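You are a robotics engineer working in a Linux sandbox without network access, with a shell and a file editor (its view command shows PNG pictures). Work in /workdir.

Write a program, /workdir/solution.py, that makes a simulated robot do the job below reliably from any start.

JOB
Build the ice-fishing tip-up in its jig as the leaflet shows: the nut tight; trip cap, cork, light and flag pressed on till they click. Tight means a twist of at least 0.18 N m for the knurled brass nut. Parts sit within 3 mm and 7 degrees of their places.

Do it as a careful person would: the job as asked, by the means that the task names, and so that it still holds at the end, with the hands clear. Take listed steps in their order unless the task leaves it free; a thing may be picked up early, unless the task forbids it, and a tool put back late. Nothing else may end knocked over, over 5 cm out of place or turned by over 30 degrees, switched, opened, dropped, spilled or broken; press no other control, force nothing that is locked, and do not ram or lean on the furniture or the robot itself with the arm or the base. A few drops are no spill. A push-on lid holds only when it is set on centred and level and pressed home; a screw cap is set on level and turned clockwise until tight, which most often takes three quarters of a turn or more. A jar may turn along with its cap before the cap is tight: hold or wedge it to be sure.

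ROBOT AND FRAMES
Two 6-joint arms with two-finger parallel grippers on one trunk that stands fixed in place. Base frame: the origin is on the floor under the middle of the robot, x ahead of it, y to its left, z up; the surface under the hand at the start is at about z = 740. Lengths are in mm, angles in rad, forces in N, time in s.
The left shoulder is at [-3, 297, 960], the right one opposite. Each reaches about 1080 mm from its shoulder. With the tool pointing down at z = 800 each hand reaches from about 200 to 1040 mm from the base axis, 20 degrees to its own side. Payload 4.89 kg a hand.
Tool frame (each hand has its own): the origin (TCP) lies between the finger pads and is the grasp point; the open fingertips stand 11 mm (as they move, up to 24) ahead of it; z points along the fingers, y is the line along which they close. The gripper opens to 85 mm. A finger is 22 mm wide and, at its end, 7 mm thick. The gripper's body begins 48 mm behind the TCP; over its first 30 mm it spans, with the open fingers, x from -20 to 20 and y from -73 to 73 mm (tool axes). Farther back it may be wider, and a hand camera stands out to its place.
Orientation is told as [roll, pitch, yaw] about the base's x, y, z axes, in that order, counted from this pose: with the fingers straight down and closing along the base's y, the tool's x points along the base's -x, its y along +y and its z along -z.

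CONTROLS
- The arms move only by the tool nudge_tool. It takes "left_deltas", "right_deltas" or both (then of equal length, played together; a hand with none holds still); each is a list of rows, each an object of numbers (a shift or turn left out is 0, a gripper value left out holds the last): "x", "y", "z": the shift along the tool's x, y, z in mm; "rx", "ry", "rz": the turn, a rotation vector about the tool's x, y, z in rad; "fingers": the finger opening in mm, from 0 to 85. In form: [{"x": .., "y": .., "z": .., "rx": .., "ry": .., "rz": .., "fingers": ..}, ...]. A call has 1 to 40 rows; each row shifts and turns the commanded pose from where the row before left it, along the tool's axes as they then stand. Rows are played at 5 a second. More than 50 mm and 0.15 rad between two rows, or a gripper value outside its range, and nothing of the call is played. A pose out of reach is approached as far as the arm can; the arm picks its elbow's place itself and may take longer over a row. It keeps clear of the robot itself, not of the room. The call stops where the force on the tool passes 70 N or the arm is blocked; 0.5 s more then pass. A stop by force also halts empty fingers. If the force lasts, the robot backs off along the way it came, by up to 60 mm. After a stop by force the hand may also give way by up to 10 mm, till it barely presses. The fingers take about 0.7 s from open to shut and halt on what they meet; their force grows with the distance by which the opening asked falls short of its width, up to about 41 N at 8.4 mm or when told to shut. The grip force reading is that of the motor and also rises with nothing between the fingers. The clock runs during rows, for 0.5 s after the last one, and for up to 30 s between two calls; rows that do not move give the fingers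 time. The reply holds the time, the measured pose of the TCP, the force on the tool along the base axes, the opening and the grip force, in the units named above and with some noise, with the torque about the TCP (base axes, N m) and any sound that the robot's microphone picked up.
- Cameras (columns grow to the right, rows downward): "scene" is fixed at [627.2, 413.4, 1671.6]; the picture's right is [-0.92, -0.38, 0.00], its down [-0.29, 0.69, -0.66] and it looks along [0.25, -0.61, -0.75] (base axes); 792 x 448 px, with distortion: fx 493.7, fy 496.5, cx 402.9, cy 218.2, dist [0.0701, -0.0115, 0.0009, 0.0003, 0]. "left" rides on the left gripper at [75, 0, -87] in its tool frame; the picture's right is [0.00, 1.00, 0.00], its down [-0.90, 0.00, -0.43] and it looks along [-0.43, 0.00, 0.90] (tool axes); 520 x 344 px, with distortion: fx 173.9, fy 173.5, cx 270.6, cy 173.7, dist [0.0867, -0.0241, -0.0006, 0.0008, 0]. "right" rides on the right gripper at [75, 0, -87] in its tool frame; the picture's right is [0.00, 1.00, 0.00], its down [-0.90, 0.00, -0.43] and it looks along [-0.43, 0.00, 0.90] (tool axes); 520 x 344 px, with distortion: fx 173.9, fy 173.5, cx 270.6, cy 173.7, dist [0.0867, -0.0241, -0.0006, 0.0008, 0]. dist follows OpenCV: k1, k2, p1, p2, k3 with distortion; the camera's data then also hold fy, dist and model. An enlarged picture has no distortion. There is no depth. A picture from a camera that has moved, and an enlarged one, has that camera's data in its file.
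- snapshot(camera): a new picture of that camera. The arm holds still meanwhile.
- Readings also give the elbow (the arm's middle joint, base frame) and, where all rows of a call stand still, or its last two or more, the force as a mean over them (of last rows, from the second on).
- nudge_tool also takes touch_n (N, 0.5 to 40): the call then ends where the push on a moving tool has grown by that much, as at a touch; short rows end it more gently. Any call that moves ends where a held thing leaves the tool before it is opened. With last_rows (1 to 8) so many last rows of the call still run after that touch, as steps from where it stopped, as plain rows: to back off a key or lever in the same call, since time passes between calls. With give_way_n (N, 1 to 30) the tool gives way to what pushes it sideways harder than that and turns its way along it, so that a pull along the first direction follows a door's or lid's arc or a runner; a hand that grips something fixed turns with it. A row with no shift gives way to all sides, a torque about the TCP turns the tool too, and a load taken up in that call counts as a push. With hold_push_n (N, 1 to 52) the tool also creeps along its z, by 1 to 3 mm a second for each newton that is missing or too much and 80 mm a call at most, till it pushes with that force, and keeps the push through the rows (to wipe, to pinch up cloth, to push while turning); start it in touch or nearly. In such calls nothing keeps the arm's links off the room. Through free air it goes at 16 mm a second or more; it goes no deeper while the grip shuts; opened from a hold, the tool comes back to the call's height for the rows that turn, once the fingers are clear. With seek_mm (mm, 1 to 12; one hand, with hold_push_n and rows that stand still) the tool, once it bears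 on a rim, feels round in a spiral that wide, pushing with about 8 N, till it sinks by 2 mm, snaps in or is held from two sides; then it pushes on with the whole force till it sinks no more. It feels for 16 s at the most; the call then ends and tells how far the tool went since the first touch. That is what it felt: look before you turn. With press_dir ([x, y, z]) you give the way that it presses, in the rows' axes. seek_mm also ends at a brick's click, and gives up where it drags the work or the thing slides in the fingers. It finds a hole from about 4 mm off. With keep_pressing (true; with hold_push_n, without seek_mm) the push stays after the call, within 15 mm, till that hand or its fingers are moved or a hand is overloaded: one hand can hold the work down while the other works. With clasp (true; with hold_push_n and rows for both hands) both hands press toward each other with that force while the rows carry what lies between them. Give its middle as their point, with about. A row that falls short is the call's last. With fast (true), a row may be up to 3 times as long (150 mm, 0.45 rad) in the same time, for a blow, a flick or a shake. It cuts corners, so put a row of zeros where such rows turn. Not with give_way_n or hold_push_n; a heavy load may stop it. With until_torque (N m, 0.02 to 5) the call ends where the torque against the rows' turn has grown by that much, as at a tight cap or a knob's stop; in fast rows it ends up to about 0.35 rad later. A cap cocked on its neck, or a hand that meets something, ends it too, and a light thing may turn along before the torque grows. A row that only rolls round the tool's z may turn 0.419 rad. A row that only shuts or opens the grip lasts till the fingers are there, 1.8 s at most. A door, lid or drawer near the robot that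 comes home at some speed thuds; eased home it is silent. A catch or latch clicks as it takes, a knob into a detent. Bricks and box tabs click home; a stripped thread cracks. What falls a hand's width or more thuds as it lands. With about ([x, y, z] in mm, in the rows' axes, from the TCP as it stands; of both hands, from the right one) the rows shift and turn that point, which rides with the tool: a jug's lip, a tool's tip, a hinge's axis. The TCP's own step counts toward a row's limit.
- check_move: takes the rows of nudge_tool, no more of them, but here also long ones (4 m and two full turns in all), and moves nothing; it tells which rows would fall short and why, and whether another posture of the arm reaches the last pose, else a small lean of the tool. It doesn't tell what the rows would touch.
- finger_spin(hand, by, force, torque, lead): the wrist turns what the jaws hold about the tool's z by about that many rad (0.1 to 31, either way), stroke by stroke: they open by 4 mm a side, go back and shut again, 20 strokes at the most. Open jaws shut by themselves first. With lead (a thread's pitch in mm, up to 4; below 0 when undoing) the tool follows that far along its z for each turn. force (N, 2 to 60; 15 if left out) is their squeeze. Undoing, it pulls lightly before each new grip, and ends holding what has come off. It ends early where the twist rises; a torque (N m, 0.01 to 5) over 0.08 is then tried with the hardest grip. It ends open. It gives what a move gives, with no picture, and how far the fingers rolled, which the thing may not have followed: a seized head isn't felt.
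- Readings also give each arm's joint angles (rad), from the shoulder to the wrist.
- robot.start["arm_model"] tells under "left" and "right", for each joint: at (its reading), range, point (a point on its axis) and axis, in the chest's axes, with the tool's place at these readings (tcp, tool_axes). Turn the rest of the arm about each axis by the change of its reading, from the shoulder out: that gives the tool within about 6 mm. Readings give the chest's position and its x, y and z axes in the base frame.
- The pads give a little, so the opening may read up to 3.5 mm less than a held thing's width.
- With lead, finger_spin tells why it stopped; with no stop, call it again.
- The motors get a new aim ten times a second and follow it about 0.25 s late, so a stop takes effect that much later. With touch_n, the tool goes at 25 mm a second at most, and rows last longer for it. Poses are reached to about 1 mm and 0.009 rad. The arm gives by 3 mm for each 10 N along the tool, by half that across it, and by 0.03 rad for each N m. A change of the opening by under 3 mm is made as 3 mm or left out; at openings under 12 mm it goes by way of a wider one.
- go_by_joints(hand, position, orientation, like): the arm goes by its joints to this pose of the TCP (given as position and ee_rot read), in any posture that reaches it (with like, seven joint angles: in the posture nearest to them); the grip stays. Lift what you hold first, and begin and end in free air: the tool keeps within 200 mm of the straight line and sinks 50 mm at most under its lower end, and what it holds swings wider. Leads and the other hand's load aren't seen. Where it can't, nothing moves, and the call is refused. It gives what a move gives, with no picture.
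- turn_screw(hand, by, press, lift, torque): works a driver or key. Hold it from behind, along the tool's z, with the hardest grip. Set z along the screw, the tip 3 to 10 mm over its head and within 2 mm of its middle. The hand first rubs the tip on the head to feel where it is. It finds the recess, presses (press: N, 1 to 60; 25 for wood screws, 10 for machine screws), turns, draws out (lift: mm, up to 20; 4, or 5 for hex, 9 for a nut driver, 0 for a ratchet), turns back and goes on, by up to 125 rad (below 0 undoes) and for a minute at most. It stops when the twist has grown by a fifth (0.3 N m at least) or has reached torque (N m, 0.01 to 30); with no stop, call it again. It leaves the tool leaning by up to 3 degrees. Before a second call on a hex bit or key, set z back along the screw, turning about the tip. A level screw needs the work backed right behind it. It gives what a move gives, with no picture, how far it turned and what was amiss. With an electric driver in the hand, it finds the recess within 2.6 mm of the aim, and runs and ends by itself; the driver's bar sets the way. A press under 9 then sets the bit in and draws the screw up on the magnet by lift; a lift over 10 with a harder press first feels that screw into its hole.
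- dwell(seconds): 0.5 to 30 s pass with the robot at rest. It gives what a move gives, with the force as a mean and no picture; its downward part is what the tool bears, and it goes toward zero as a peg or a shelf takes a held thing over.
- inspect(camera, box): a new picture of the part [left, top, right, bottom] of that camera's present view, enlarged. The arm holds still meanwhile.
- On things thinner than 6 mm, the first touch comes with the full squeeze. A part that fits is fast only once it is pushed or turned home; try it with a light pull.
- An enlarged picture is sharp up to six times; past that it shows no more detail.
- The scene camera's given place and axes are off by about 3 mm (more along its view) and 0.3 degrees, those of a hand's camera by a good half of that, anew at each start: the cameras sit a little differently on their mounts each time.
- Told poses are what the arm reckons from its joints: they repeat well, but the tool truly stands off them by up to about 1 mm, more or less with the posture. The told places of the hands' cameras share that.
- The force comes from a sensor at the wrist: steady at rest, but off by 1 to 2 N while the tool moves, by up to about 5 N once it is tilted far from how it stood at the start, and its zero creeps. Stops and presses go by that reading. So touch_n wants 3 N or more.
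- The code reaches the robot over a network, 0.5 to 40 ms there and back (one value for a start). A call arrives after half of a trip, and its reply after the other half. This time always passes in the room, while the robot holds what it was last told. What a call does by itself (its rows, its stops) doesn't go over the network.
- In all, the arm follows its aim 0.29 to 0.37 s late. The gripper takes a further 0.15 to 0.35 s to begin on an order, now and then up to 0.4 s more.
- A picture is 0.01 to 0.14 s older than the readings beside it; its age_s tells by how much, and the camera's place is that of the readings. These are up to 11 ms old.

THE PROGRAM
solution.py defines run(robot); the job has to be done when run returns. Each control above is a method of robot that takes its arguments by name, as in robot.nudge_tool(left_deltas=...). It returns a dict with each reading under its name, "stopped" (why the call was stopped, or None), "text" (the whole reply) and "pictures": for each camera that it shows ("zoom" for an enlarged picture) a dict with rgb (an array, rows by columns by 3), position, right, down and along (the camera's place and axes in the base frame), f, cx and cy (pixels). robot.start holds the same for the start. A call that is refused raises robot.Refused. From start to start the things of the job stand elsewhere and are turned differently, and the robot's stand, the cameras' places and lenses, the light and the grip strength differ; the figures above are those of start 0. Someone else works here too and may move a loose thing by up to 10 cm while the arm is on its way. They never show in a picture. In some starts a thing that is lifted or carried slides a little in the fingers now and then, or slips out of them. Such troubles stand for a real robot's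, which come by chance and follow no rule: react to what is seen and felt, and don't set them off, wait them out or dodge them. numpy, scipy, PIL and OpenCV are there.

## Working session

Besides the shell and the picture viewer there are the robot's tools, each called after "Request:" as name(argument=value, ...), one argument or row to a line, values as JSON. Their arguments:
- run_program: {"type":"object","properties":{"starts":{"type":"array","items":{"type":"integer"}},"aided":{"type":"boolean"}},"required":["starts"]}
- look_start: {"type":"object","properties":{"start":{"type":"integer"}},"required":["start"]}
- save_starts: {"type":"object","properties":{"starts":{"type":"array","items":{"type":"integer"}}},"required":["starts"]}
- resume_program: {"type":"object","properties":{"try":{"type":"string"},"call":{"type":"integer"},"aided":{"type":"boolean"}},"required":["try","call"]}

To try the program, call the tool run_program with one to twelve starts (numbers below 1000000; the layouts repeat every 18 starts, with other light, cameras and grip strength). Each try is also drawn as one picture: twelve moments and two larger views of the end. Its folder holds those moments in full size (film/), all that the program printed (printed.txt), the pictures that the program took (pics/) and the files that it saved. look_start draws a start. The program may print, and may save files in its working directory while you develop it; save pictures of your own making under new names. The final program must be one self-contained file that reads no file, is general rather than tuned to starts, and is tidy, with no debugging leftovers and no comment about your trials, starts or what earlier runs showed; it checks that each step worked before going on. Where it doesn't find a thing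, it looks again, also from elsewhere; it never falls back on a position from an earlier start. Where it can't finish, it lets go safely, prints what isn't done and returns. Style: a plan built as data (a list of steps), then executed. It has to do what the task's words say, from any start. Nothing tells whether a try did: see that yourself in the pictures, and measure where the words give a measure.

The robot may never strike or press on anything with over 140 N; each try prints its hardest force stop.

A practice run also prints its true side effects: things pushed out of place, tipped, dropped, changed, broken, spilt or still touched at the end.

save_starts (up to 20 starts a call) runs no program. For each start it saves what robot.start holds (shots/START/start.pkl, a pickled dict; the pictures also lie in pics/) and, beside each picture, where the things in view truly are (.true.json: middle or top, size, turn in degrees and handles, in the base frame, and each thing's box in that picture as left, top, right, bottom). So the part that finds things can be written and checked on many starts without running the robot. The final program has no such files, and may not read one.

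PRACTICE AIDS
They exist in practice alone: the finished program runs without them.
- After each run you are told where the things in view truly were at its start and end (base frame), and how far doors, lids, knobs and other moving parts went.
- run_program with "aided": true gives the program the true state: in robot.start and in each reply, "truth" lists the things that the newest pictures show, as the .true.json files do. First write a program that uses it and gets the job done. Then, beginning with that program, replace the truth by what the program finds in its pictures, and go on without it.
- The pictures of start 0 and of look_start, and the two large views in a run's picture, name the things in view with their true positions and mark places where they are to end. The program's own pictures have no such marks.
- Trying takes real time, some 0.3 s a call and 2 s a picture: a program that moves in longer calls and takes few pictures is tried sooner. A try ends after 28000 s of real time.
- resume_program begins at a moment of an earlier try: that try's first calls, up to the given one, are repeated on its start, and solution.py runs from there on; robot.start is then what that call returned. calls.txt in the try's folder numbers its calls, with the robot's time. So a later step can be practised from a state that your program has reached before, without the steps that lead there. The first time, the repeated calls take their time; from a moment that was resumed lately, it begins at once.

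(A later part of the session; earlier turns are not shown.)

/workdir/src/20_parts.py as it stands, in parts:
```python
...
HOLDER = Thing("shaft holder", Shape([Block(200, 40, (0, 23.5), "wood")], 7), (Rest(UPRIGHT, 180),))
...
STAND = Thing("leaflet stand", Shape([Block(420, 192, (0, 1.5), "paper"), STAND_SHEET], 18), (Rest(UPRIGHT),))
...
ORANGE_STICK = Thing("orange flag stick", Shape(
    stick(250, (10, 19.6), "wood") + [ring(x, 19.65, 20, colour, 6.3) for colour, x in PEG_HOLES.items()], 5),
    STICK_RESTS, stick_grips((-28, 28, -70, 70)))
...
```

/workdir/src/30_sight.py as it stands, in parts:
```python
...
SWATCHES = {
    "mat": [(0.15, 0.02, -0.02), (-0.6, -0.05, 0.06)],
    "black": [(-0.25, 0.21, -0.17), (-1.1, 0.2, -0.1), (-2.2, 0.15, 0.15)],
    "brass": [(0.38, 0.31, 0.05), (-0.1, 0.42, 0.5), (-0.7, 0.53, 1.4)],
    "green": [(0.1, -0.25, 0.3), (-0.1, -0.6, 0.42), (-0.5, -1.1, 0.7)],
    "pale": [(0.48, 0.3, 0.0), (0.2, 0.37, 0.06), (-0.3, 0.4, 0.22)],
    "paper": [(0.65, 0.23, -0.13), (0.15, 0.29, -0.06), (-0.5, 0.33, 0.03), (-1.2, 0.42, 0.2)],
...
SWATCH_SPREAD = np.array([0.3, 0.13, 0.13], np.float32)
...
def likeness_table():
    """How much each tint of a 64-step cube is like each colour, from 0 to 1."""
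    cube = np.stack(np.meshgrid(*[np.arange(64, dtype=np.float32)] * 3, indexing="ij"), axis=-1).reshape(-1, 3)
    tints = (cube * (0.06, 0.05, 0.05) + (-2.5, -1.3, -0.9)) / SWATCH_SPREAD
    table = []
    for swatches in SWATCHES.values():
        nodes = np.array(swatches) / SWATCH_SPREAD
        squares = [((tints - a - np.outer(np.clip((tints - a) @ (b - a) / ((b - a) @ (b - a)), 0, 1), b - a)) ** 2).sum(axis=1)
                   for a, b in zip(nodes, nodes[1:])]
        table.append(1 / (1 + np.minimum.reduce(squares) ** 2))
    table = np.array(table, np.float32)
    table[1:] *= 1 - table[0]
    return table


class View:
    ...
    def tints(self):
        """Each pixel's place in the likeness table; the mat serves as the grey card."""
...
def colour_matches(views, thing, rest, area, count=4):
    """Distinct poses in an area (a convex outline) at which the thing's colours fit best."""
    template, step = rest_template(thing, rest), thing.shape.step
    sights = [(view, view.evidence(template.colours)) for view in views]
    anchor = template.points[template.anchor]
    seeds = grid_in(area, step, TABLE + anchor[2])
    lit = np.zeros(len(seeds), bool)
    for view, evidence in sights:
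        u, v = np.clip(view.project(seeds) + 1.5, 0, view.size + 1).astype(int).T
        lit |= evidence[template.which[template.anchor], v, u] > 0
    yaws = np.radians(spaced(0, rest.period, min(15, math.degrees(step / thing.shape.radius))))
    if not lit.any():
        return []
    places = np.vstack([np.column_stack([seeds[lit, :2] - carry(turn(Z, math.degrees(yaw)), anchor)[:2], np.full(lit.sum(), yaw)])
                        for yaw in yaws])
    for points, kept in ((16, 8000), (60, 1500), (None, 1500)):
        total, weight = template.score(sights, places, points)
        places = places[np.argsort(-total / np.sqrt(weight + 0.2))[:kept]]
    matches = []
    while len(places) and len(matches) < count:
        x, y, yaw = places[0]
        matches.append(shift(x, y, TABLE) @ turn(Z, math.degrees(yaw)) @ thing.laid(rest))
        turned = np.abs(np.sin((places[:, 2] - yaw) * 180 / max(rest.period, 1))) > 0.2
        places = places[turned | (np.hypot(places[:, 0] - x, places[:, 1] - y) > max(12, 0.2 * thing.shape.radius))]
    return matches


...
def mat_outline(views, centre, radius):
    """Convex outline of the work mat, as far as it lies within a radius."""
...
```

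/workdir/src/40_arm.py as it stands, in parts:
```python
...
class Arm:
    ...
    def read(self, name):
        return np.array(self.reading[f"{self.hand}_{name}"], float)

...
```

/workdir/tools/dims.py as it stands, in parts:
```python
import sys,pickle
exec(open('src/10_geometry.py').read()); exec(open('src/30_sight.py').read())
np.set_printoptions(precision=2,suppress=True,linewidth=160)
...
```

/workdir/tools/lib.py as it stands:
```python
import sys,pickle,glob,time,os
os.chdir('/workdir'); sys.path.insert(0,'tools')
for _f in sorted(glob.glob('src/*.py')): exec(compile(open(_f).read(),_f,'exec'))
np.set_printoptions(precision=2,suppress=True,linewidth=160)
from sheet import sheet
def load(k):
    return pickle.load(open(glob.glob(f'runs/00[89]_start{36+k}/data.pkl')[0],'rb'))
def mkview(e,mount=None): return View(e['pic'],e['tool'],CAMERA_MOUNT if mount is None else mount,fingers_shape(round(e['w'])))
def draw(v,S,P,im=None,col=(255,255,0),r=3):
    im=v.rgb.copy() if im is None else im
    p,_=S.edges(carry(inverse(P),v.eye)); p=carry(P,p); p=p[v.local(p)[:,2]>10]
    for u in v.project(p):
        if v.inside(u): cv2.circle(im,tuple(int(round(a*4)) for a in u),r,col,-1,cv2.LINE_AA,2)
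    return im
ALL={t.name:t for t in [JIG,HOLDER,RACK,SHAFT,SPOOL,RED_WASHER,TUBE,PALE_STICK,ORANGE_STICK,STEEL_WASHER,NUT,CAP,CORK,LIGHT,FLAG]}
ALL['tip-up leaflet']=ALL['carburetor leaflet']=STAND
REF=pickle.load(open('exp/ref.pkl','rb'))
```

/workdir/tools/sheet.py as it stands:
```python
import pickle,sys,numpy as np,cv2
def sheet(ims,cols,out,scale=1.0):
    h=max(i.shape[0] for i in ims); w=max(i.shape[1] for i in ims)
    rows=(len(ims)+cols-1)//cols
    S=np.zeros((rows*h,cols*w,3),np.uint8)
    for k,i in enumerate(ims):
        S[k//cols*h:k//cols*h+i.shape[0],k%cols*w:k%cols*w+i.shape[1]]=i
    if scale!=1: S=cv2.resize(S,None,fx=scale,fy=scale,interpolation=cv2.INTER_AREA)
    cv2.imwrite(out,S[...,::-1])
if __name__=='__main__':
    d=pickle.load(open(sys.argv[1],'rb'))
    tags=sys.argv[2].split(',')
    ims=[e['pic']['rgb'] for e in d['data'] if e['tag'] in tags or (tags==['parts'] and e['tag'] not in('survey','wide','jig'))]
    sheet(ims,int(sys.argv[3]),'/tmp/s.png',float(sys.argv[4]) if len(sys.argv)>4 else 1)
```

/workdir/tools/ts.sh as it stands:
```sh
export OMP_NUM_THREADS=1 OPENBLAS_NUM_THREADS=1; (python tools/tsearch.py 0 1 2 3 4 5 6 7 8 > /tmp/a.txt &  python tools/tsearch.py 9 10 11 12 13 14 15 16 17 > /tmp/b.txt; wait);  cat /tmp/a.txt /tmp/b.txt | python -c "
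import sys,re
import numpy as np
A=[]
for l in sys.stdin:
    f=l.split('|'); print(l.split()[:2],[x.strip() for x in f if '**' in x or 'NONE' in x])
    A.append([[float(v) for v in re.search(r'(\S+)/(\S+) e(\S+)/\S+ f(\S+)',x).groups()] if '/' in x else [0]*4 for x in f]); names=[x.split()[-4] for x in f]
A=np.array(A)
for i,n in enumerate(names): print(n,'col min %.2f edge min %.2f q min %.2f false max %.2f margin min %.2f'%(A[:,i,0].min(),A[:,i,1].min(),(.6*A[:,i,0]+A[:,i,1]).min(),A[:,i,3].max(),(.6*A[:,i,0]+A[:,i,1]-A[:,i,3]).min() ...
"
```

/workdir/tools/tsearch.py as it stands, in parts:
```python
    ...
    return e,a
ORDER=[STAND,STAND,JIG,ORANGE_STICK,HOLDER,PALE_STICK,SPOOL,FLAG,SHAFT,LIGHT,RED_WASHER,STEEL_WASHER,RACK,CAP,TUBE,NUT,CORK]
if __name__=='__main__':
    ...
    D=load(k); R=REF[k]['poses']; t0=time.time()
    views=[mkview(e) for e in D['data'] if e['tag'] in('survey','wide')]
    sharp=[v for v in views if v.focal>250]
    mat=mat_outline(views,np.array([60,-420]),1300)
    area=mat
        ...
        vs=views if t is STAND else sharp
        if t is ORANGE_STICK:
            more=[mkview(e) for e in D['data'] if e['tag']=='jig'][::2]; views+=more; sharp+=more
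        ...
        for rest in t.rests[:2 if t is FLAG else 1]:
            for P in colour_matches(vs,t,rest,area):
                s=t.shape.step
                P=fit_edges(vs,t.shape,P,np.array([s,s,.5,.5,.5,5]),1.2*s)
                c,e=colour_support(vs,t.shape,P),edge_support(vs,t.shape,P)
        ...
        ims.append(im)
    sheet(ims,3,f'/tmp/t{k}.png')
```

Request:
run_program(
  starts=[36,37,38,39,42,43,46,47,48,50],
)

```text
start 36: the program ran to its end; ended at 40 s after 28 calls; force stops 0; side effects: none; picture: runs/010_start36/film.png
truly, at the start (base frame, mm): spool shaft middle [910.0, -460.0, 824.0], turned -90.0 degrees; line spool middle [983.0, -267.0, 758.0], turned -64.0 degrees; red drag washer middle [870.0, 10.0, 756.0], turned -90.0 degrees; black guide tube middle [778.0, -403.0, 758.0], turned -75.0 degrees; pale cross stick middle [664.0, -103.0, 750.0], turned 100.0 degrees; orange flag stick middle [798.0, -26.0, 750.0], turned 76.0 degrees; steel top washer middle [870.0, 65.0, 756.0], turned -90.0 degrees; knurled brass nut middle [976.0, -386.0, 747.0], turned -80.0 degrees; black trip cap middle [956.0, -677.0, 749.0], turned 109.0 degrees; red signal flag middle [886.0, -724.0, 746.0], turned -23.0 degrees; green strike light middle [672.0, -324.0, 749.0], turned -155.0 degrees; hook cork middle [755.0, -338.0, 749.0], turned 11.0 degrees
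truly, at the end (base frame, mm): spool shaft middle [910.0, -460.0, 824.0], turned -90.0 degrees; line spool middle [983.0, -267.0, 758.0], turned -64.0 degrees; red drag washer middle [870.0, 10.0, 756.0], turned -90.0 degrees; black guide tube middle [778.0, -403.0, 758.0], turned -75.0 degrees; pale cross stick middle [664.0, -103.0, 750.0], turned 100.0 degrees; orange flag stick middle [798.0, -26.0, 750.0], turned 76.0 degrees; steel top washer middle [870.0, 65.0, 756.0], turned -90.0 degrees; knurled brass nut middle [976.0, -386.0, 747.0], turned -80.0 degrees; black trip cap middle [956.0, -677.0, 749.0], turned 109.0 degrees; red signal flag middle [886.0, -724.0, 746.0], turned -23.0 degrees; green strike light middle [672.0, -324.0, 749.0], turned -155.0 degrees; hook cork middle [755.0, -338.0, 749.0], turned 11.0 degrees

start 37: the program ran to its end; ended at 39 s after 28 calls; force stops 0; side effects: none; picture: runs/010_start37/film.png
truly, at the start (base frame, mm): spool shaft middle [910.0, -460.0, 824.0], turned -90.0 degrees; line spool middle [975.0, -147.0, 758.0], turned -72.0 degrees; red drag washer middle [870.0, 10.0, 756.0], turned -90.0 degrees; black guide tube middle [833.0, -438.0, 758.0], turned -7.0 degrees; pale cross stick middle [700.0, 35.0, 750.0], turned 70.0 degrees; orange flag stick middle [782.0, 69.0, 750.0], turned 90.0 degrees; steel top washer middle [870.0, 65.0, 756.0], turned -90.0 degrees; knurled brass nut middle [742.0, -513.0, 747.0], turned 40.0 degrees; black trip cap middle [650.0, -625.0, 749.0], turned 95.0 degrees; red signal flag middle [704.0, -613.0, 750.0], turned -78.0 degrees; green strike light middle [866.0, -306.0, 754.0], turned -5.0 degrees; hook cork middle [977.0, -369.0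, 749.0], turned 153.0 degrees
truly, at the end (base frame, mm): spool shaft middle [910.0, -460.0, 824.0], turned -90.0 degrees; line spool middle [975.0, -147.0, 758.0], turned -72.0 degrees; red drag washer middle [870.0, 10.0, 756.0], turned -90.0 degrees; black guide tube middle [833.0, -438.0, 758.0], turned -7.0 degrees; pale cross stick middle [700.0, 35.0, 750.0], turned 70.0 degrees; orange flag stick middle [782.0, 69.0, 750.0], turned 90.0 degrees; steel top washer middle [870.0, 65.0, 756.0], turned -90.0 degrees; knurled brass nut middle [742.0, -513.0, 747.0], turned 40.0 degrees; black trip cap middle [650.0, -625.0, 749.0], turned 95.0 degrees; red signal flag middle [704.0, -613.0, 750.0], turned -78.0 degrees; green strike light middle [866.0, -306.0, 754.0], turned -5.0 degrees; hook cork middle [977.0, -369.0, 749.0], turned 153.0 degrees

start 38: the program ran to its end; ended at 39 s after 28 calls; force stops 0; side effects: none; picture: runs/010_start38/film.png
truly, at the start (base frame, mm): spool shaft middle [910.0, -460.0, 824.0], turned -90.0 degrees; line spool middle [667.0, -564.0, 758.0], turned 9.0 degrees; red drag washer middle [870.0, 10.0, 756.0], turned -90.0 degrees; black guide tube middle [783.0, -583.0, 758.0], turned 165.0 degrees; pale cross stick middle [961.0, -50.0, 750.0], turned -84.0 degrees; orange flag stick middle [772.0, 4.0, 750.0], turned 89.0 degrees; steel top washer middle [870.0, 65.0, 756.0], turned -90.0 degrees; knurled brass nut middle [772.0, -318.0, 747.0], turned -90.0 degrees; black trip cap middle [950.0, -400.0, 749.0], turned 161.0 degrees; red signal flag middle [774.0, -419.0, 746.0], turned -116.0 degrees; green strike light middle [745.0, -544.0, 749.0], turned -179.0 degrees;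 hook cork middle [958.0, -283.0, 749.0], turned 24.0 degrees
truly, at the end (base frame, mm): spool shaft middle [910.0, -460.0, 824.0], turned -90.0 degrees; line spool middle [667.0, -564.0, 758.0], turned 9.0 degrees; red drag washer middle [870.0, 10.0, 756.0], turned -90.0 degrees; black guide tube middle [783.0, -583.0, 758.0], turned 165.0 degrees; pale cross stick middle [961.0, -50.0, 750.0], turned -84.0 degrees; orange flag stick middle [772.0, 4.0, 750.0], turned 89.0 degrees; steel top washer middle [870.0, 65.0, 756.0], turned -90.0 degrees; knurled brass nut middle [772.0, -318.0, 747.0], turned -90.0 degrees; black trip cap middle [950.0, -400.0, 749.0], turned 161.0 degrees; red signal flag middle [774.0, -419.0, 746.0], turned -116.0 degrees; green strike light middle [745.0, -544.0, 749.0], turned -179.0 degrees; hook cork middle [958.0, -283.0, 749.0], turned 24.0 degrees

start 39: the program ran to its end; ended at 42 s after 28 calls; force stops 0; side effects: none; picture: runs/010_start39/film.png
truly, at the start (base frame, mm): spool shaft middle [910.0, -460.0, 824.0], turned -90.0 degrees; line spool middle [706.0, -604.0, 758.0], turned 113.0 degrees; red drag washer middle [870.0, 10.0, 756.0], turned -90.0 degrees; black guide tube middle [728.0, -181.0, 758.0], turned -142.0 degrees; pale cross stick middle [683.0, 133.0, 750.0], turned 66.0 degrees; orange flag stick middle [783.0, 23.0, 750.0], turned -93.0 degrees; steel top washer middle [869.0, 56.0, 756.0], turned -90.0 degrees; knurled brass nut middle [845.0, -442.0, 747.0], turned -146.0 degrees; black trip cap middle [795.0, -246.0, 749.0], turned -175.0 degrees; red signal flag middle [980.0, -663.0, 746.0], turned -21.0 degrees; green strike light middle [866.0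, -626.0, 749.0], turned 66.0 degrees; hook cork middle [643.0, -307.0, 749.0], turned 168.0 degrees
truly, at the end (base frame, mm): spool shaft middle [910.0, -460.0, 824.0], turned -90.0 degrees; line spool middle [706.0, -604.0, 758.0], turned 113.0 degrees; red drag washer middle [870.0, 10.0, 756.0], turned -90.0 degrees; black guide tube middle [728.0, -181.0, 758.0], turned -142.0 degrees; pale cross stick middle [683.0, 133.0, 750.0], turned 66.0 degrees; orange flag stick middle [783.0, 23.0, 750.0], turned -93.0 degrees; steel top washer middle [869.0, 56.0, 756.0], turned -90.0 degrees; knurled brass nut middle [845.0, -442.0, 747.0], turned -146.0 degrees; black trip cap middle [795.0, -246.0, 749.0], turned -175.0 degrees; red signal flag middle [980.0, -663.0, 746.0], turned -21.0 degrees; green strike light middle [866.0, -626.0, 749.0], turned 66.0 degrees; hook cork middle [643.0, -307.0, 749.0], turned 168.0 degrees

start 42: the program ran to its end; ended at 40 s after 28 calls; force stops 0; side effects: none; picture: runs/010_start42/film.png
truly, at the start (base frame, mm): spool shaft middle [910.0, -460.0, 824.0], turned -90.0 degrees; line spool middle [977.0, -455.0, 758.0], turned 70.0 degrees; red drag washer middle [870.0, 10.0, 756.0], turned -90.0 degrees; black guide tube middle [644.0, -475.0, 758.0], turned -150.0 degrees; pale cross stick middle [868.0, -81.0, 750.0], turned -174.0 degrees; orange flag stick middle [765.0, 88.0, 750.0], turned 108.0 degrees; steel top washer middle [870.0, 65.0, 756.0], turned -90.0 degrees; knurled brass nut middle [984.0, -641.0, 747.0], turned 33.0 degrees; black trip cap middle [783.0, -296.0, 749.0], turned -167.0 degrees; red signal flag middle [953.0, -671.0, 746.0], turned -160.0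 degrees; green strike light middle [799.0, -678.0, 749.0], turned -50.0 degrees; hook cork middle [872.0, -299.0, 754.0], turned -178.0 degrees
truly, at the end (base frame, mm): spool shaft middle [910.0, -460.0, 824.0], turned -90.0 degrees; line spool middle [977.0, -455.0, 758.0], turned 70.0 degrees; red drag washer middle [870.0, 10.0, 756.0], turned -90.0 degrees; black guide tube middle [644.0, -475.0, 758.0], turned -150.0 degrees; pale cross stick middle [868.0, -81.0, 750.0], turned -174.0 degrees; orange flag stick middle [765.0, 88.0, 750.0], turned 108.0 degrees; steel top washer middle [870.0, 65.0, 756.0], turned -90.0 degrees; knurled brass nut middle [984.0, -641.0, 747.0], turned 33.0 degrees; black trip cap middle [783.0, -296.0, 749.0], turned -167.0 degrees; red signal flag middle [953.0, -671.0, 746.0], turned -160.0 degrees; green strike light middle [799.0, -678.0, 749.0], turned -50.0 degrees; hook cork middle [872.0, -299.0, 754.0], turned -178.0 degrees

start 43: the program ran to its end; ended at 40 s after 28 calls; force stops 0; side effects: none; picture: runs/010_start43/film.png
truly, at the start (base frame, mm): spool shaft middle [969.0, -318.0, 824.0], turned -45.0 degrees; line spool middle [879.0, -131.0, 758.0], turned -12.0 degrees; red drag washer middle [608.0, -14.0, 756.0], turned -45.0 degrees; black guide tube middle [611.0, -325.0, 758.0], turned -37.0 degrees; pale cross stick middle [440.0, -21.0, 750.0], turned -51.0 degrees; orange flag stick middle [679.0, -160.0, 750.0], turned -81.0 degrees; steel top washer middle [579.0, 14.0, 756.0], turned -43.0 degrees; knurled brass nut middle [1009.0, -456.0, 747.0], turned 48.0 degrees; black trip cap middle [946.0, -263.0, 749.0], turned 13.0 degrees; red signal flag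 middle [896.0, -503.0, 746.0], turned 112.0 degrees; green strike light middle [1078.0, -483.0, 749.0], turned -107.0 degrees; hook cork middle [856.0, -357.0, 749.0], turned -166.0 degrees; tip-up leaflet middle [756.0, 157.0, 873.0], turned -47.0 degrees
truly, at the end (base frame, mm): spool shaft middle [969.0, -318.0, 824.0], turned -45.0 degrees; line spool middle [879.0, -131.0, 758.0], turned -12.0 degrees; red drag washer middle [608.0, -14.0, 756.0], turned -45.0 degrees; black guide tube middle [611.0, -325.0, 758.0], turned -37.0 degrees; pale cross stick middle [440.0, -21.0, 750.0], turned -51.0 degrees; orange flag stick middle [679.0, -160.0, 750.0], turned -81.0 degrees; steel top washer middle [579.0, 14.0, 756.0], turned -43.0 degrees; knurled brass nut middle [1009.0, -456.0, 747.0], turned 48.0 degrees; black trip cap middle [946.0, -263.0, 749.0], turned 13.0 degrees; red signal flag middle [896.0, -503.0, 746.0], turned 112.0 degrees; green strike light middle [1078.0, -483.0, 749.0], turned -107.0 degrees; hook cork middle [856.0, -357.0, 749.0], turned -166.0 degrees; tip-up leaflet middle [756.0, 157.0, 873.0], turned -47.0 degrees

start 46: the program ran to its end; ended at 40 s after 28 calls; force stops 0; side effects: none; picture: runs/010_start46/film.png
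truly, at the start (base frame, mm): spool shaft middle [910.0, -460.0, 824.0], turned -90.0 degrees; line spool middle [739.0, -193.0, 758.0], turned -77.0 degrees; red drag washer middle [870.0, 10.0, 756.0], turned -90.0 degrees; black guide tube middle [714.0, -412.0, 758.0], turned -100.0 degrees; pale cross stick middle [673.0, 53.0, 750.0], turned 96.0 degrees; orange flag stick middle [790.0, 139.0, 750.0], turned 95.0 degrees; steel top washer middle [870.0, 65.0, 756.0], turned -90.0 degrees; knurled brass nut middle [758.0, -345.0, 747.0], turned -125.0 degrees; black trip cap middle [814.0, -360.0, 749.0], turned 82.0 degrees; red signal flag middle [1006.0, -545.0, 748.0], turned 92.0 degrees; green strike light middle [791.0, -671.0, 749.0], turned -22.0 degrees; hook cork middle [932.0, -354.0, 749.0], turned -102.0 degrees
truly, at the end (base frame, mm): spool shaft middle [910.0, -460.0, 824.0], turned -90.0 degrees; line spool middle [739.0, -193.0, 758.0], turned -77.0 degrees; red drag washer middle [870.0, 10.0, 756.0], turned -90.0 degrees; black guide tube middle [714.0, -412.0, 758.0], turned -100.0 degrees; pale cross stick middle [673.0, 53.0, 750.0], turned 96.0 degrees; orange flag stick middle [790.0, 139.0, 750.0], turned 95.0 degrees; steel top washer middle [870.0, 65.0, 756.0], turned -90.0 degrees; knurled brass nut middle [758.0, -345.0, 747.0], turned -125.0 degrees; black trip cap middle [814.0, -360.0, 749.0], turned 82.0 degrees; red signal flag middle [1006.0, -545.0, 748.0], turned 92.0 degrees; green strike light middle [791.0, -671.0, 749.0], turned -22.0 degrees; hook cork middle [932.0, -354.0, 749.0], turned -102.0 degrees

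start 47: the program ran to its end; ended at 41 s after 28 calls; force stops 0; side effects: none; picture: runs/010_start47/film.png
truly, at the start (base frame, mm): spool shaft middle [910.0, -560.0, 824.0], turned -90.0 degrees; line spool middle [771.0, -512.0, 758.0], turned -163.0 degrees; red drag washer middle [870.0, -90.0, 756.0], turned -90.0 degrees; black guide tube middle [678.0, -545.0, 758.0], turned 133.0 degrees; pale cross stick middle [703.0, -90.0, 750.0], turned -64.0 degrees; orange flag stick middle [941.0, -30.0, 750.0], turned 93.0 degrees; steel top washer middle [870.0, -35.0, 756.0], turned -90.0 degrees; knurled brass nut middle [714.0, -591.0, 747.0], turned 175.0 degrees; black trip cap middle [782.0, -270.0, 749.0], turned -45.0 degrees; red signal flag middle [841.0, -494.0, 746.0], turned -138.0 degrees; green strike light middle [751.0, -378.0, 749.0], turned -80.0 degrees; hook cork middle [689.0, -478.0, 749.0], turned -80.0 degrees
truly, at the end (base frame, mm): spool shaft middle [910.0, -560.0, 824.0], turned -90.0 degrees; line spool middle [771.0, -512.0, 758.0], turned -163.0 degrees; red drag washer middle [870.0, -90.0, 756.0], turned -90.0 degrees; black guide tube middle [678.0, -545.0, 758.0], turned 133.0 degrees; pale cross stick middle [703.0, -90.0, 750.0], turned -64.0 degrees; orange flag stick middle [941.0, -30.0, 750.0], turned 93.0 degrees; steel top washer middle [870.0, -35.0, 756.0], turned -90.0 degrees; knurled brass nut middle [714.0, -591.0, 747.0], turned 175.0 degrees; black trip cap middle [782.0, -270.0, 749.0], turned -45.0 degrees; red signal flag middle [841.0, -494.0, 746.0], turned -138.0 degrees; green strike light middle [751.0, -378.0, 749.0], turned -80.0 degrees; hook cork middle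 [689.0, -478.0, 749.0], turned -80.0 degrees

start 48: the program ran to its end; ended at 40 s after 28 calls; force stops 0; side effects: none; picture: runs/010_start48/film.png
truly, at the start (base frame, mm): spool shaft middle [910.0, -460.0, 824.0], turned -90.0 degrees; line spool middle [858.0, -679.0, 758.0], turned -139.0 degrees; red drag washer middle [870.0, 10.0, 756.0], turned -90.0 degrees; black guide tube middle [694.0, -262.0, 758.0], turned 168.0 degrees; pale cross stick middle [654.0, 31.0, 750.0], turned -101.0 degrees; orange flag stick middle [759.0, -158.0, 750.0], turned -95.0 degrees; steel top washer middle [870.0, 65.0, 756.0], turned -90.0 degrees; knurled brass nut middle [710.0, -460.0, 747.0], turned 125.0 degrees; black trip cap middle [968.0, -371.0, 749.0], turned -58.0 degrees; red signal flag middle [959.0, -592.0, 746.0], turned 167.0 degrees; green strike light middle [879.0, -322.0, 754.0], turned -5.0 degrees; hook cork middle [874.0, -596.0, 749.0], turned -165.0 degrees
truly, at the end (base frame, mm): spool shaft middle [910.0, -460.0, 824.0], turned -90.0 degrees; line spool middle [858.0, -679.0, 758.0], turned -139.0 degrees; red drag washer middle [870.0, 10.0, 756.0], turned -90.0 degrees; black guide tube middle [694.0, -262.0, 758.0], turned 168.0 degrees; pale cross stick middle [654.0, 31.0, 750.0], turned -101.0 degrees; orange flag stick middle [759.0, -158.0, 750.0], turned -95.0 degrees; steel top washer middle [870.0, 65.0, 756.0], turned -90.0 degrees; knurled brass nut middle [710.0, -460.0, 747.0], turned 125.0 degrees; black trip cap middle [968.0, -371.0, 749.0], turned -58.0 degrees; red signal flag middle [959.0, -592.0, 746.0], turned 167.0 degrees; green strike light middle [879.0, -322.0,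 754.0], turned -5.0 degrees; hook cork middle [874.0, -596.0, 749.0], turned -165.0 degrees

start 50: the program ran to its end; ended at 40 s after 28 calls; force stops 0; side effects: none; picture: runs/010_start50/film.png
truly, at the start (base frame, mm): spool shaft middle [910.0, -560.0, 824.0], turned -90.0 degrees; line spool middle [811.0, -600.0, 758.0], turned -5.0 degrees; red drag washer middle [870.0, -90.0, 756.0], turned -90.0 degrees; black guide tube middle [650.0, -544.0, 758.0], turned -85.0 degrees; pale cross stick middle [719.0, -113.0, 750.0], turned -120.0 degrees; orange flag stick middle [1030.0, -189.0, 750.0], turned 88.0 degrees; steel top washer middle [870.0, -35.0, 756.0], turned -90.0 degrees; knurled brass nut middle [967.0, -666.0, 747.0], turned -168.0 degrees; black trip cap middle [674.0, -614.0, 749.0], turned -162.0 degrees; red signal flag middle [827.0, -438.0, 748.0], turned 9.0 degrees; green strike light middle [950.0, -557.0, 749.0], turned 57.0 degrees; hook cork middle [843.0, -493.0, 749.0], turned -107.0 degrees
truly, at the end (base frame, mm): spool shaft middle [910.0, -560.0, 824.0], turned -90.0 degrees; line spool middle [811.0, -600.0, 758.0], turned -5.0 degrees; red drag washer middle [870.0, -90.0, 756.0], turned -90.0 degrees; black guide tube middle [650.0, -544.0, 758.0], turned -85.0 degrees; pale cross stick middle [719.0, -113.0, 750.0], turned -120.0 degrees; orange flag stick middle [1030.0, -189.0, 750.0], turned 88.0 degrees; steel top washer middle [870.0, -35.0, 756.0], turned -90.0 degrees; knurled brass nut middle [967.0, -666.0, 747.0], turned -168.0 degrees; black trip cap middle [674.0, -614.0, 749.0], turned -162.0 degrees; red signal flag middle [827.0, -438.0, 748.0], turned 9.0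 degrees; green strike light middle [950.0, -557.0, 749.0], turned 57.0 degrees; hook cork middle [843.0, -493.0, 749.0], turned -107.0 degrees
```

```bash
cd /workdir && python - <<'E'
p='tools/tsearch.py'; s=open(p).read()
s=s.replace("    views=[mkview(e) for e in D['data'] if e['tag'] in('survey','wide')]\n    sharp=[v for v in views if v.focal>250]\n    mat=mat_outline(views,","""    D2=pickle.load(open(f'runs/010_start{36+k}/data2.pkl','rb'))
    views=[mkview(e) for e in D2['data']]
    sharp=views[:10]
    mat=mat_outline(sharp,""")
s=s.replace("sheet(ims,3,f'/tmp/t{k}.png')","sheet(ims[:13],4,f'/tmp/t{k}.png',.8)")
open(p,'w').write(s)
p='tools/ts.sh'; s=open(p).read()
s=s.replace("0 1 2 3 4 5 6 7 8","0 1 2 3 6").replace("9 10 11 12 13 14 15 16 17","7 10 11 12 14")
open(p,'w').write(s)
E
bash tools/ts.sh
```

```text
['0', '28s'] []
['1', '26s'] []
['2', '25s'] []
['3', '26s'] ['**stan 0.54/0.36 e54.4/8 f0.68', '**spoo 0.65/0.26 e549.4/0 f0.65', '**wash 0.69/0.12 e322.6/0 f0.53']
['6', '25s'] []
['7', '29s'] ['**stic -0.02/0.22 e436.4/41 f0.21', '**hold -0.38/0.15 e824.8/76 f-0.07', '**rack 0.29/0.23 e549.3/0 f0.41']
['10', '25s'] ['**stan 0.49/0.62 e1.7/180 f0.92']
['11', '25s'] []
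['12', '25s'] ['**ligh -0.12/0.23 e29.5/98 f0.16']
['14', '28s'] []
stan col min 0.58 edge min 0.70 q min 1.10 false max 1.05 margin min 0.19
stan col min 0.49 edge min 0.36 q min 0.68 false max 1.02 margin min -0.01
jig col min 0.47 edge min 0.64 q min 0.97 false max 0.53 margin min 0.50
stic col min -0.02 edge min 0.22 q min 0.21 false max 0.76 margin min -0.00
hold col min -0.38 edge min 0.15 q min -0.08 false max 1.08 margin min -0.01
stic col min 0.67 edge min 0.67 q min 1.07 false max 1.15 margin min 0.17
spoo col min 0.59 edge min 0.26 q min 0.65 false max 0.65 margin min 0.00
flag col min 0.34 edge min 0.61 q min 0.83 false max 0.85 margin min 0.27
shaf col min 0.40 edge min 0.62 q min 0.86 false max 0.42 margin min 0.57
ligh col min -0.12 edge min 0.23 q min 0.16 false max 0.59 margin min -0.00
wash col min 0.66 edge min 0.78 q min 1.19 false max 0.29 margin min 0.98
wash col min 0.58 edge min 0.12 q min 0.53 false max 0.96 margin min 0.00
rack col min -0.01 edge min 0.23 q min 0.40 false max 0.49 margin min -0.01
cap col min 0.26 edge min 0.75 q min 0.98 false max 0.43 margin min 0.67
tube col min -0.01 edge min 0.69 q min 0.71 false max 0.31 margin min 0.55
nut col min 0.26 edge min 0.79 q min 0.99 false max 0.43 margin min 0.56
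cork col min 0.39 edge min 0.68 q min 1.03 false max 0.81 margin min 0.24
```

View /tmp/t12.png

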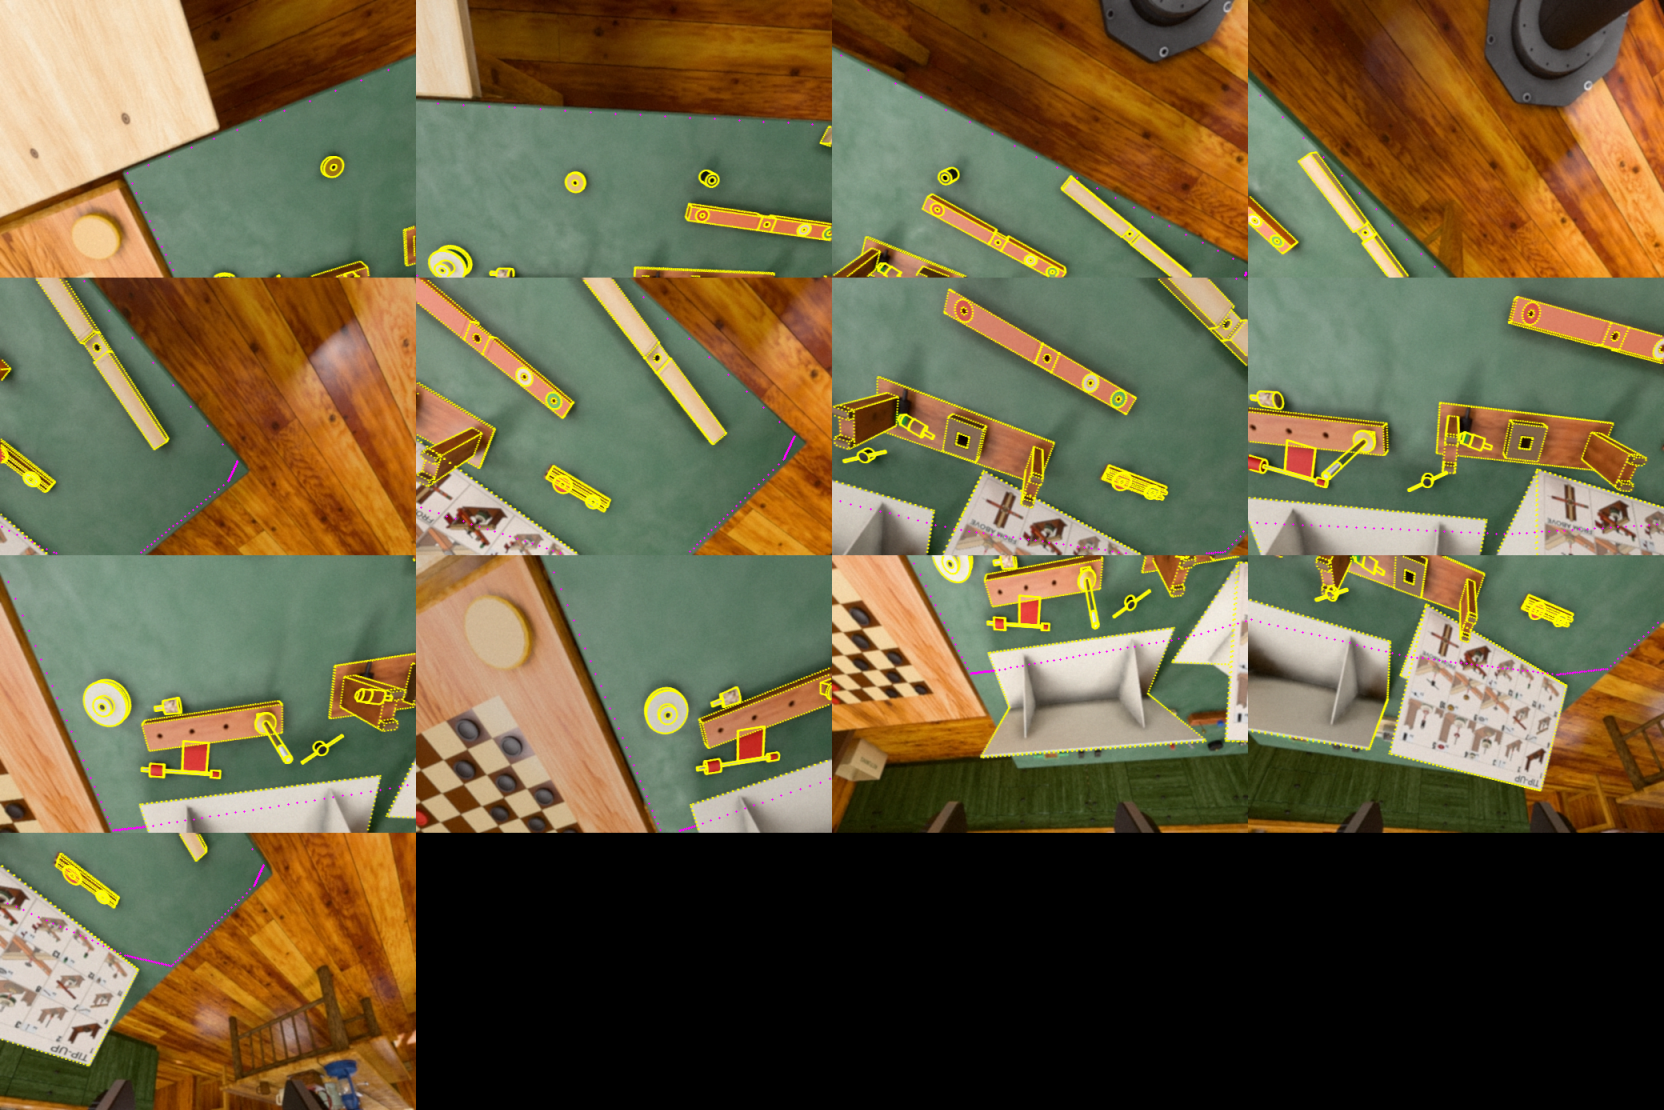

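```bash
cd /workdir && python - <<'E'
exec(open('/workdir/tools/lib.py').read())
a=cv2.imread('/tmp/t7.png')[:3*278,:,::-1]
D=load(12); ims=[e['pic']['rgb'] for e in D['data'] if e['tag']=='jig'][::2][:3]+[e['pic']['rgb'] for e in D['data'] if 'light' in e['tag']]
sheet(ims,4,'/tmp/s.png',.8); b=cv2.imread('/tmp/s.png')[...,::-1]
cv2.imwrite('/tmp/s.png',np.vstack([a,b[:,:a.shape[1]]])[...,::-1])
E
```

```text
(no output)
```

View /tmp/s.png

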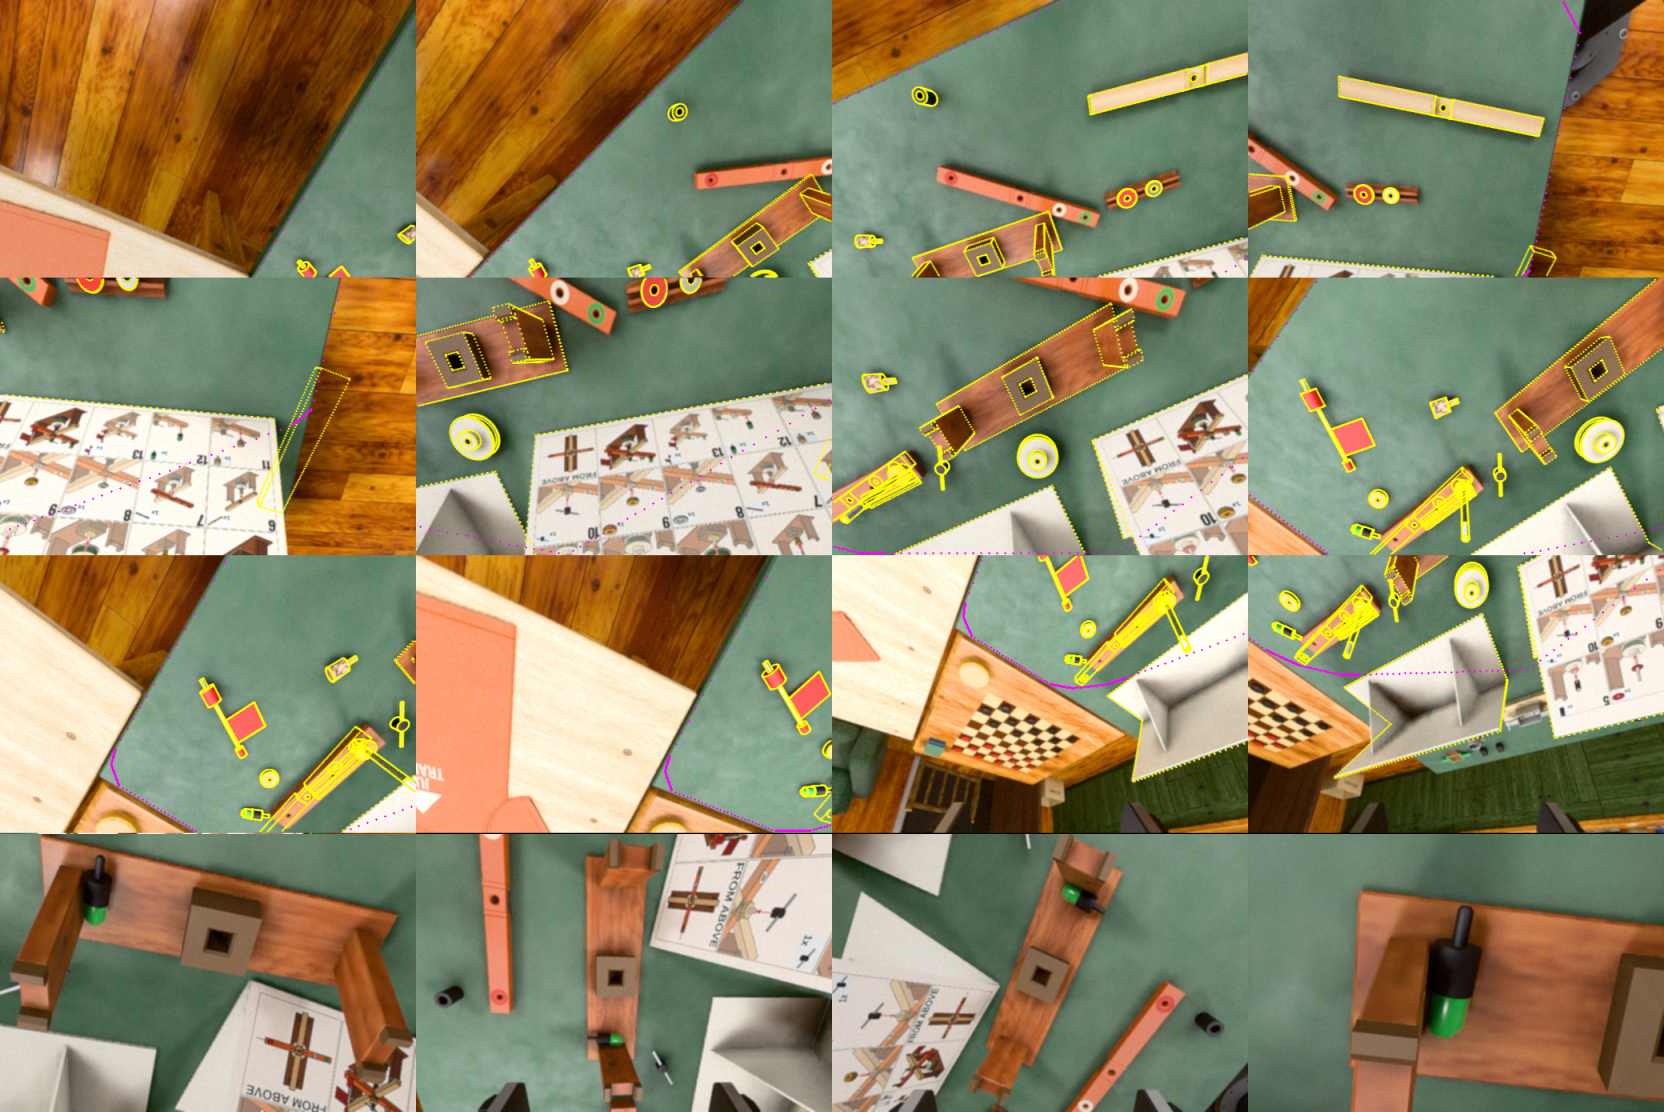

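```bash
cd /workdir && python - <<'E'
p='src/30_sight.py'; s=open(p).read()
s=s.replace('''    "pale": [''','''    "orange": [(0.3, 0.55, 0.03), (0.0, 0.85, 0.05), (-0.5, 0.88, 0.65), (-0.8, 0.93, 1.4)],
    "pale": [''')
s=s.replace('(-0.1, -0.6, 0.42), (-0.5, -1.1, 0.7)]','(-0.1, -0.6, 0.42), (-0.5, -1.0, 0.65), (-1.3, -0.5, 0.8)]')
s=s.replace('''    table = []
    for swatches''','''    slack = 1 + 0.8 * np.clip(-0.5 - tints[:, 0] * SWATCH_SPREAD[0], 0, 1.5)
    table = []
    for colour, swatches''').replace("in SWATCHES.values():","in SWATCHES.items():")
s=s.replace("table.append(1 / (1 + np.minimum.reduce(squares) ** 2))",'table.append(1 / (1 + (np.minimum.reduce(squares) / (1 if colour == "mat" else slack ** 2)) ** 2))')
s=s.replace("for points, kept in ((16, 8000), (60, 1500), (None, 1500)):","for points, kept in ((20, 12000), (70, 3000), (None, 3000)):")
open(p,'w').write(s)
p='src/20_parts.py'; s=open(p).read()
s=s.replace('(10, 19.6), "wood")','(10, 19.6), "orange")')
open(p,'w').write(s)
p='tools/tsearch.py'; s=open(p).read()
s=s.replace("JIG,ORANGE_STICK,HOLDER,","JIG,HOLDER,ORANGE_STICK,").replace("if t is ORANGE_STICK:","if t is HOLDER:")
s=s.replace("np.array([s,s,.5,.5,.5,5])","np.array([s,s,2.5 if t.grips else .3,.5,.5,5])")
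s=s.replace("        false=[","        if t is STAND and os.environ.get('V'): print([(round(c[1],2),round(c[2],2),np.round(e)) for c,e in zip(cands,errs)])\n        false=[")
s=s.replace("colour_matches(vs,t,rest,area)","colour_matches(vs,t,rest,area,8 if t is STAND else 4)")
open(p,'w').write(s)
E
V=1 python tools/tsearch.py 3 10 | cut -c1-400; bash tools/ts.sh
```

```text
[(0.69, 0.87, array([4., 1.])), (0.56, 0.71, array([  4., 180.])), (0.43, 0.58, array([ 35., 180.])), (0.48, 0.38, array([197., 180.])), (0.52, 0.33, array([17.,  5.])), (0.53, 0.26, array([78., 23.])), (0.46, 0.2, array([ 10., 155.])), (0.63, 0.08, array([48., 50.]))]
[(0.39, 0.51, array([76.,  0.])), (0.54, 0.36, array([55.,  8.])), (0.52, 0.33, array([17.,  5.])), (0.53, 0.26, array([78., 23.])), (0.49, 0.27, array([25.,  7.])), (0.53, 0.22, array([92., 41.])), (0.48, 0.24, array([94., 27.])), (0.5, 0.17, array([40., 36.]))]
3 30s stan 0.69/0.87 e3.7/1 f1.05 | **stan 0.39/0.51 e75.9/0 f0.75 | jig 0.60/0.76 e2.8/0 f0.39 | hold 0.61/0.97 e0.2/0 f1.08 | stic 0.50/0.87 e0.3/0 f0.78 | stic 0.79/0.86 e0.4/1 f1.15 | spoo 0.80/0.76 e1.3/0 f0.50 | flag 0.52/0.94 e1.2/2 f0.65 | shaf 0.56/0.81 e0.9/0 f0.43 | ligh 0.48/0.73 e1.0/1 f0.59 | wash 0.69/0.89 e0.6/0 f0.27 | wash 0.67/0.87 e0.2/0 f0.09 | rack 0.27/0.64 e4.3/0 f0.39 | ca
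[(0.59, 0.84, array([2., 1.])), (0.49, 0.62, array([  2., 180.])), (0.53, 0.57, array([64.,  0.])), (0.45, 0.48, array([202., 179.])), (0.6, 0.2, array([44., 17.])), (0.57, 0.16, array([48., 19.])), (0.55, 0.16, array([78., 43.])), (0.54, 0.16, array([52., 44.]))]
[(0.49, 0.62, array([  2., 180.])), (0.39, 0.59, array([ 42., 179.])), (0.57, 0.27, array([47.,  5.])), (0.6, 0.14, array([73., 50.])), (0.62, 0.1, array([51., 47.])), (0.54, 0.15, array([20., 17.])), (0.56, 0.11, array([114.,  73.])), (0.48, 0.14, array([ 52., 166.]))]
10 31s stan 0.59/0.84 e1.5/1 f0.92 | **stan 0.49/0.62 e1.7/180 f0.92 | jig 0.57/0.73 e0.5/0 f0.47 | hold 0.59/0.96 e0.1/1 f1.05 | stic 0.48/0.75 e1.1/0 f0.74 | stic 0.82/0.83 e0.2/0 f1.09 | spoo 0.74/0.69 e0.1/0 f0.45 | flag 0.38/0.89 e0.4/2 f0.90 | shaf 0.51/0.74 e1.2/0 f0.40 | ligh 0.47/0.73 e0.6/1 f0.31 | wash 0.66/0.87 e0.6/0 f0.29 | wash 0.65/0.82 e0.5/0 f0.35 | rack 0.35/0.63 e0.6/0 f0.51 | 
['0', '34s'] []
['1', '31s'] []
['2', '29s'] []
['3', '25s'] ['**stan 0.39/0.51 e75.9/0 f0.75']
['6', '26s'] []
['7', '32s'] []
['10', '29s'] ['**stan 0.49/0.62 e1.7/180 f0.92']
['11', '32s'] []
['12', '27s'] ['**ligh -0.10/0.38 e32.5/115 f0.32']
['14', '27s'] []
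stan col min 0.58 edge min 0.70 q min 1.09 false max 1.06 margin min 0.19
stan col min 0.39 edge min 0.51 q min 0.74 false max 0.94 margin min -0.01
jig col min 0.51 edge min 0.63 q min 1.00 false max 0.54 margin min 0.52
hold col min 0.49 edge min 0.88 q min 1.20 false max 1.10 margin min 0.23
stic col min 0.14 edge min 0.75 q min 0.83 false max 0.83 margin min 0.28
stic col min 0.67 edge min 0.67 q min 1.07 false max 1.15 margin min 0.18
spoo col min 0.59 edge min 0.69 q min 1.04 false max 0.60 margin min 0.60
flag col min 0.35 edge min 0.61 q min 0.84 false max 0.90 margin min 0.22
shaf col min 0.43 edge min 0.65 q min 0.91 false max 0.46 margin min 0.52
ligh col min -0.10 edge min 0.38 q min 0.32 false max 0.68 margin min 0.00
wash col min 0.66 edge min 0.76 q min 1.17 false max 0.32 margin min 0.92
wash col min 0.62 edge min 0.78 q min 1.16 false max 0.72 margin min 0.49
rack col min 0.27 edge min 0.55 q min 0.73 false max 0.54 margin min 0.19
cap col min 0.37 edge min 0.75 q min 1.01 false max 0.44 margin min 0.64
tube col min 0.27 edge min 0.69 q min 0.85 false max 0.33 margin min 0.68
nut col min 0.32 edge min 0.78 q min 1.03 false max 0.45 margin min 0.58
cork col min 0.39 edge min 0.70 q min 1.05 false max 0.80 margin min 0.25
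```

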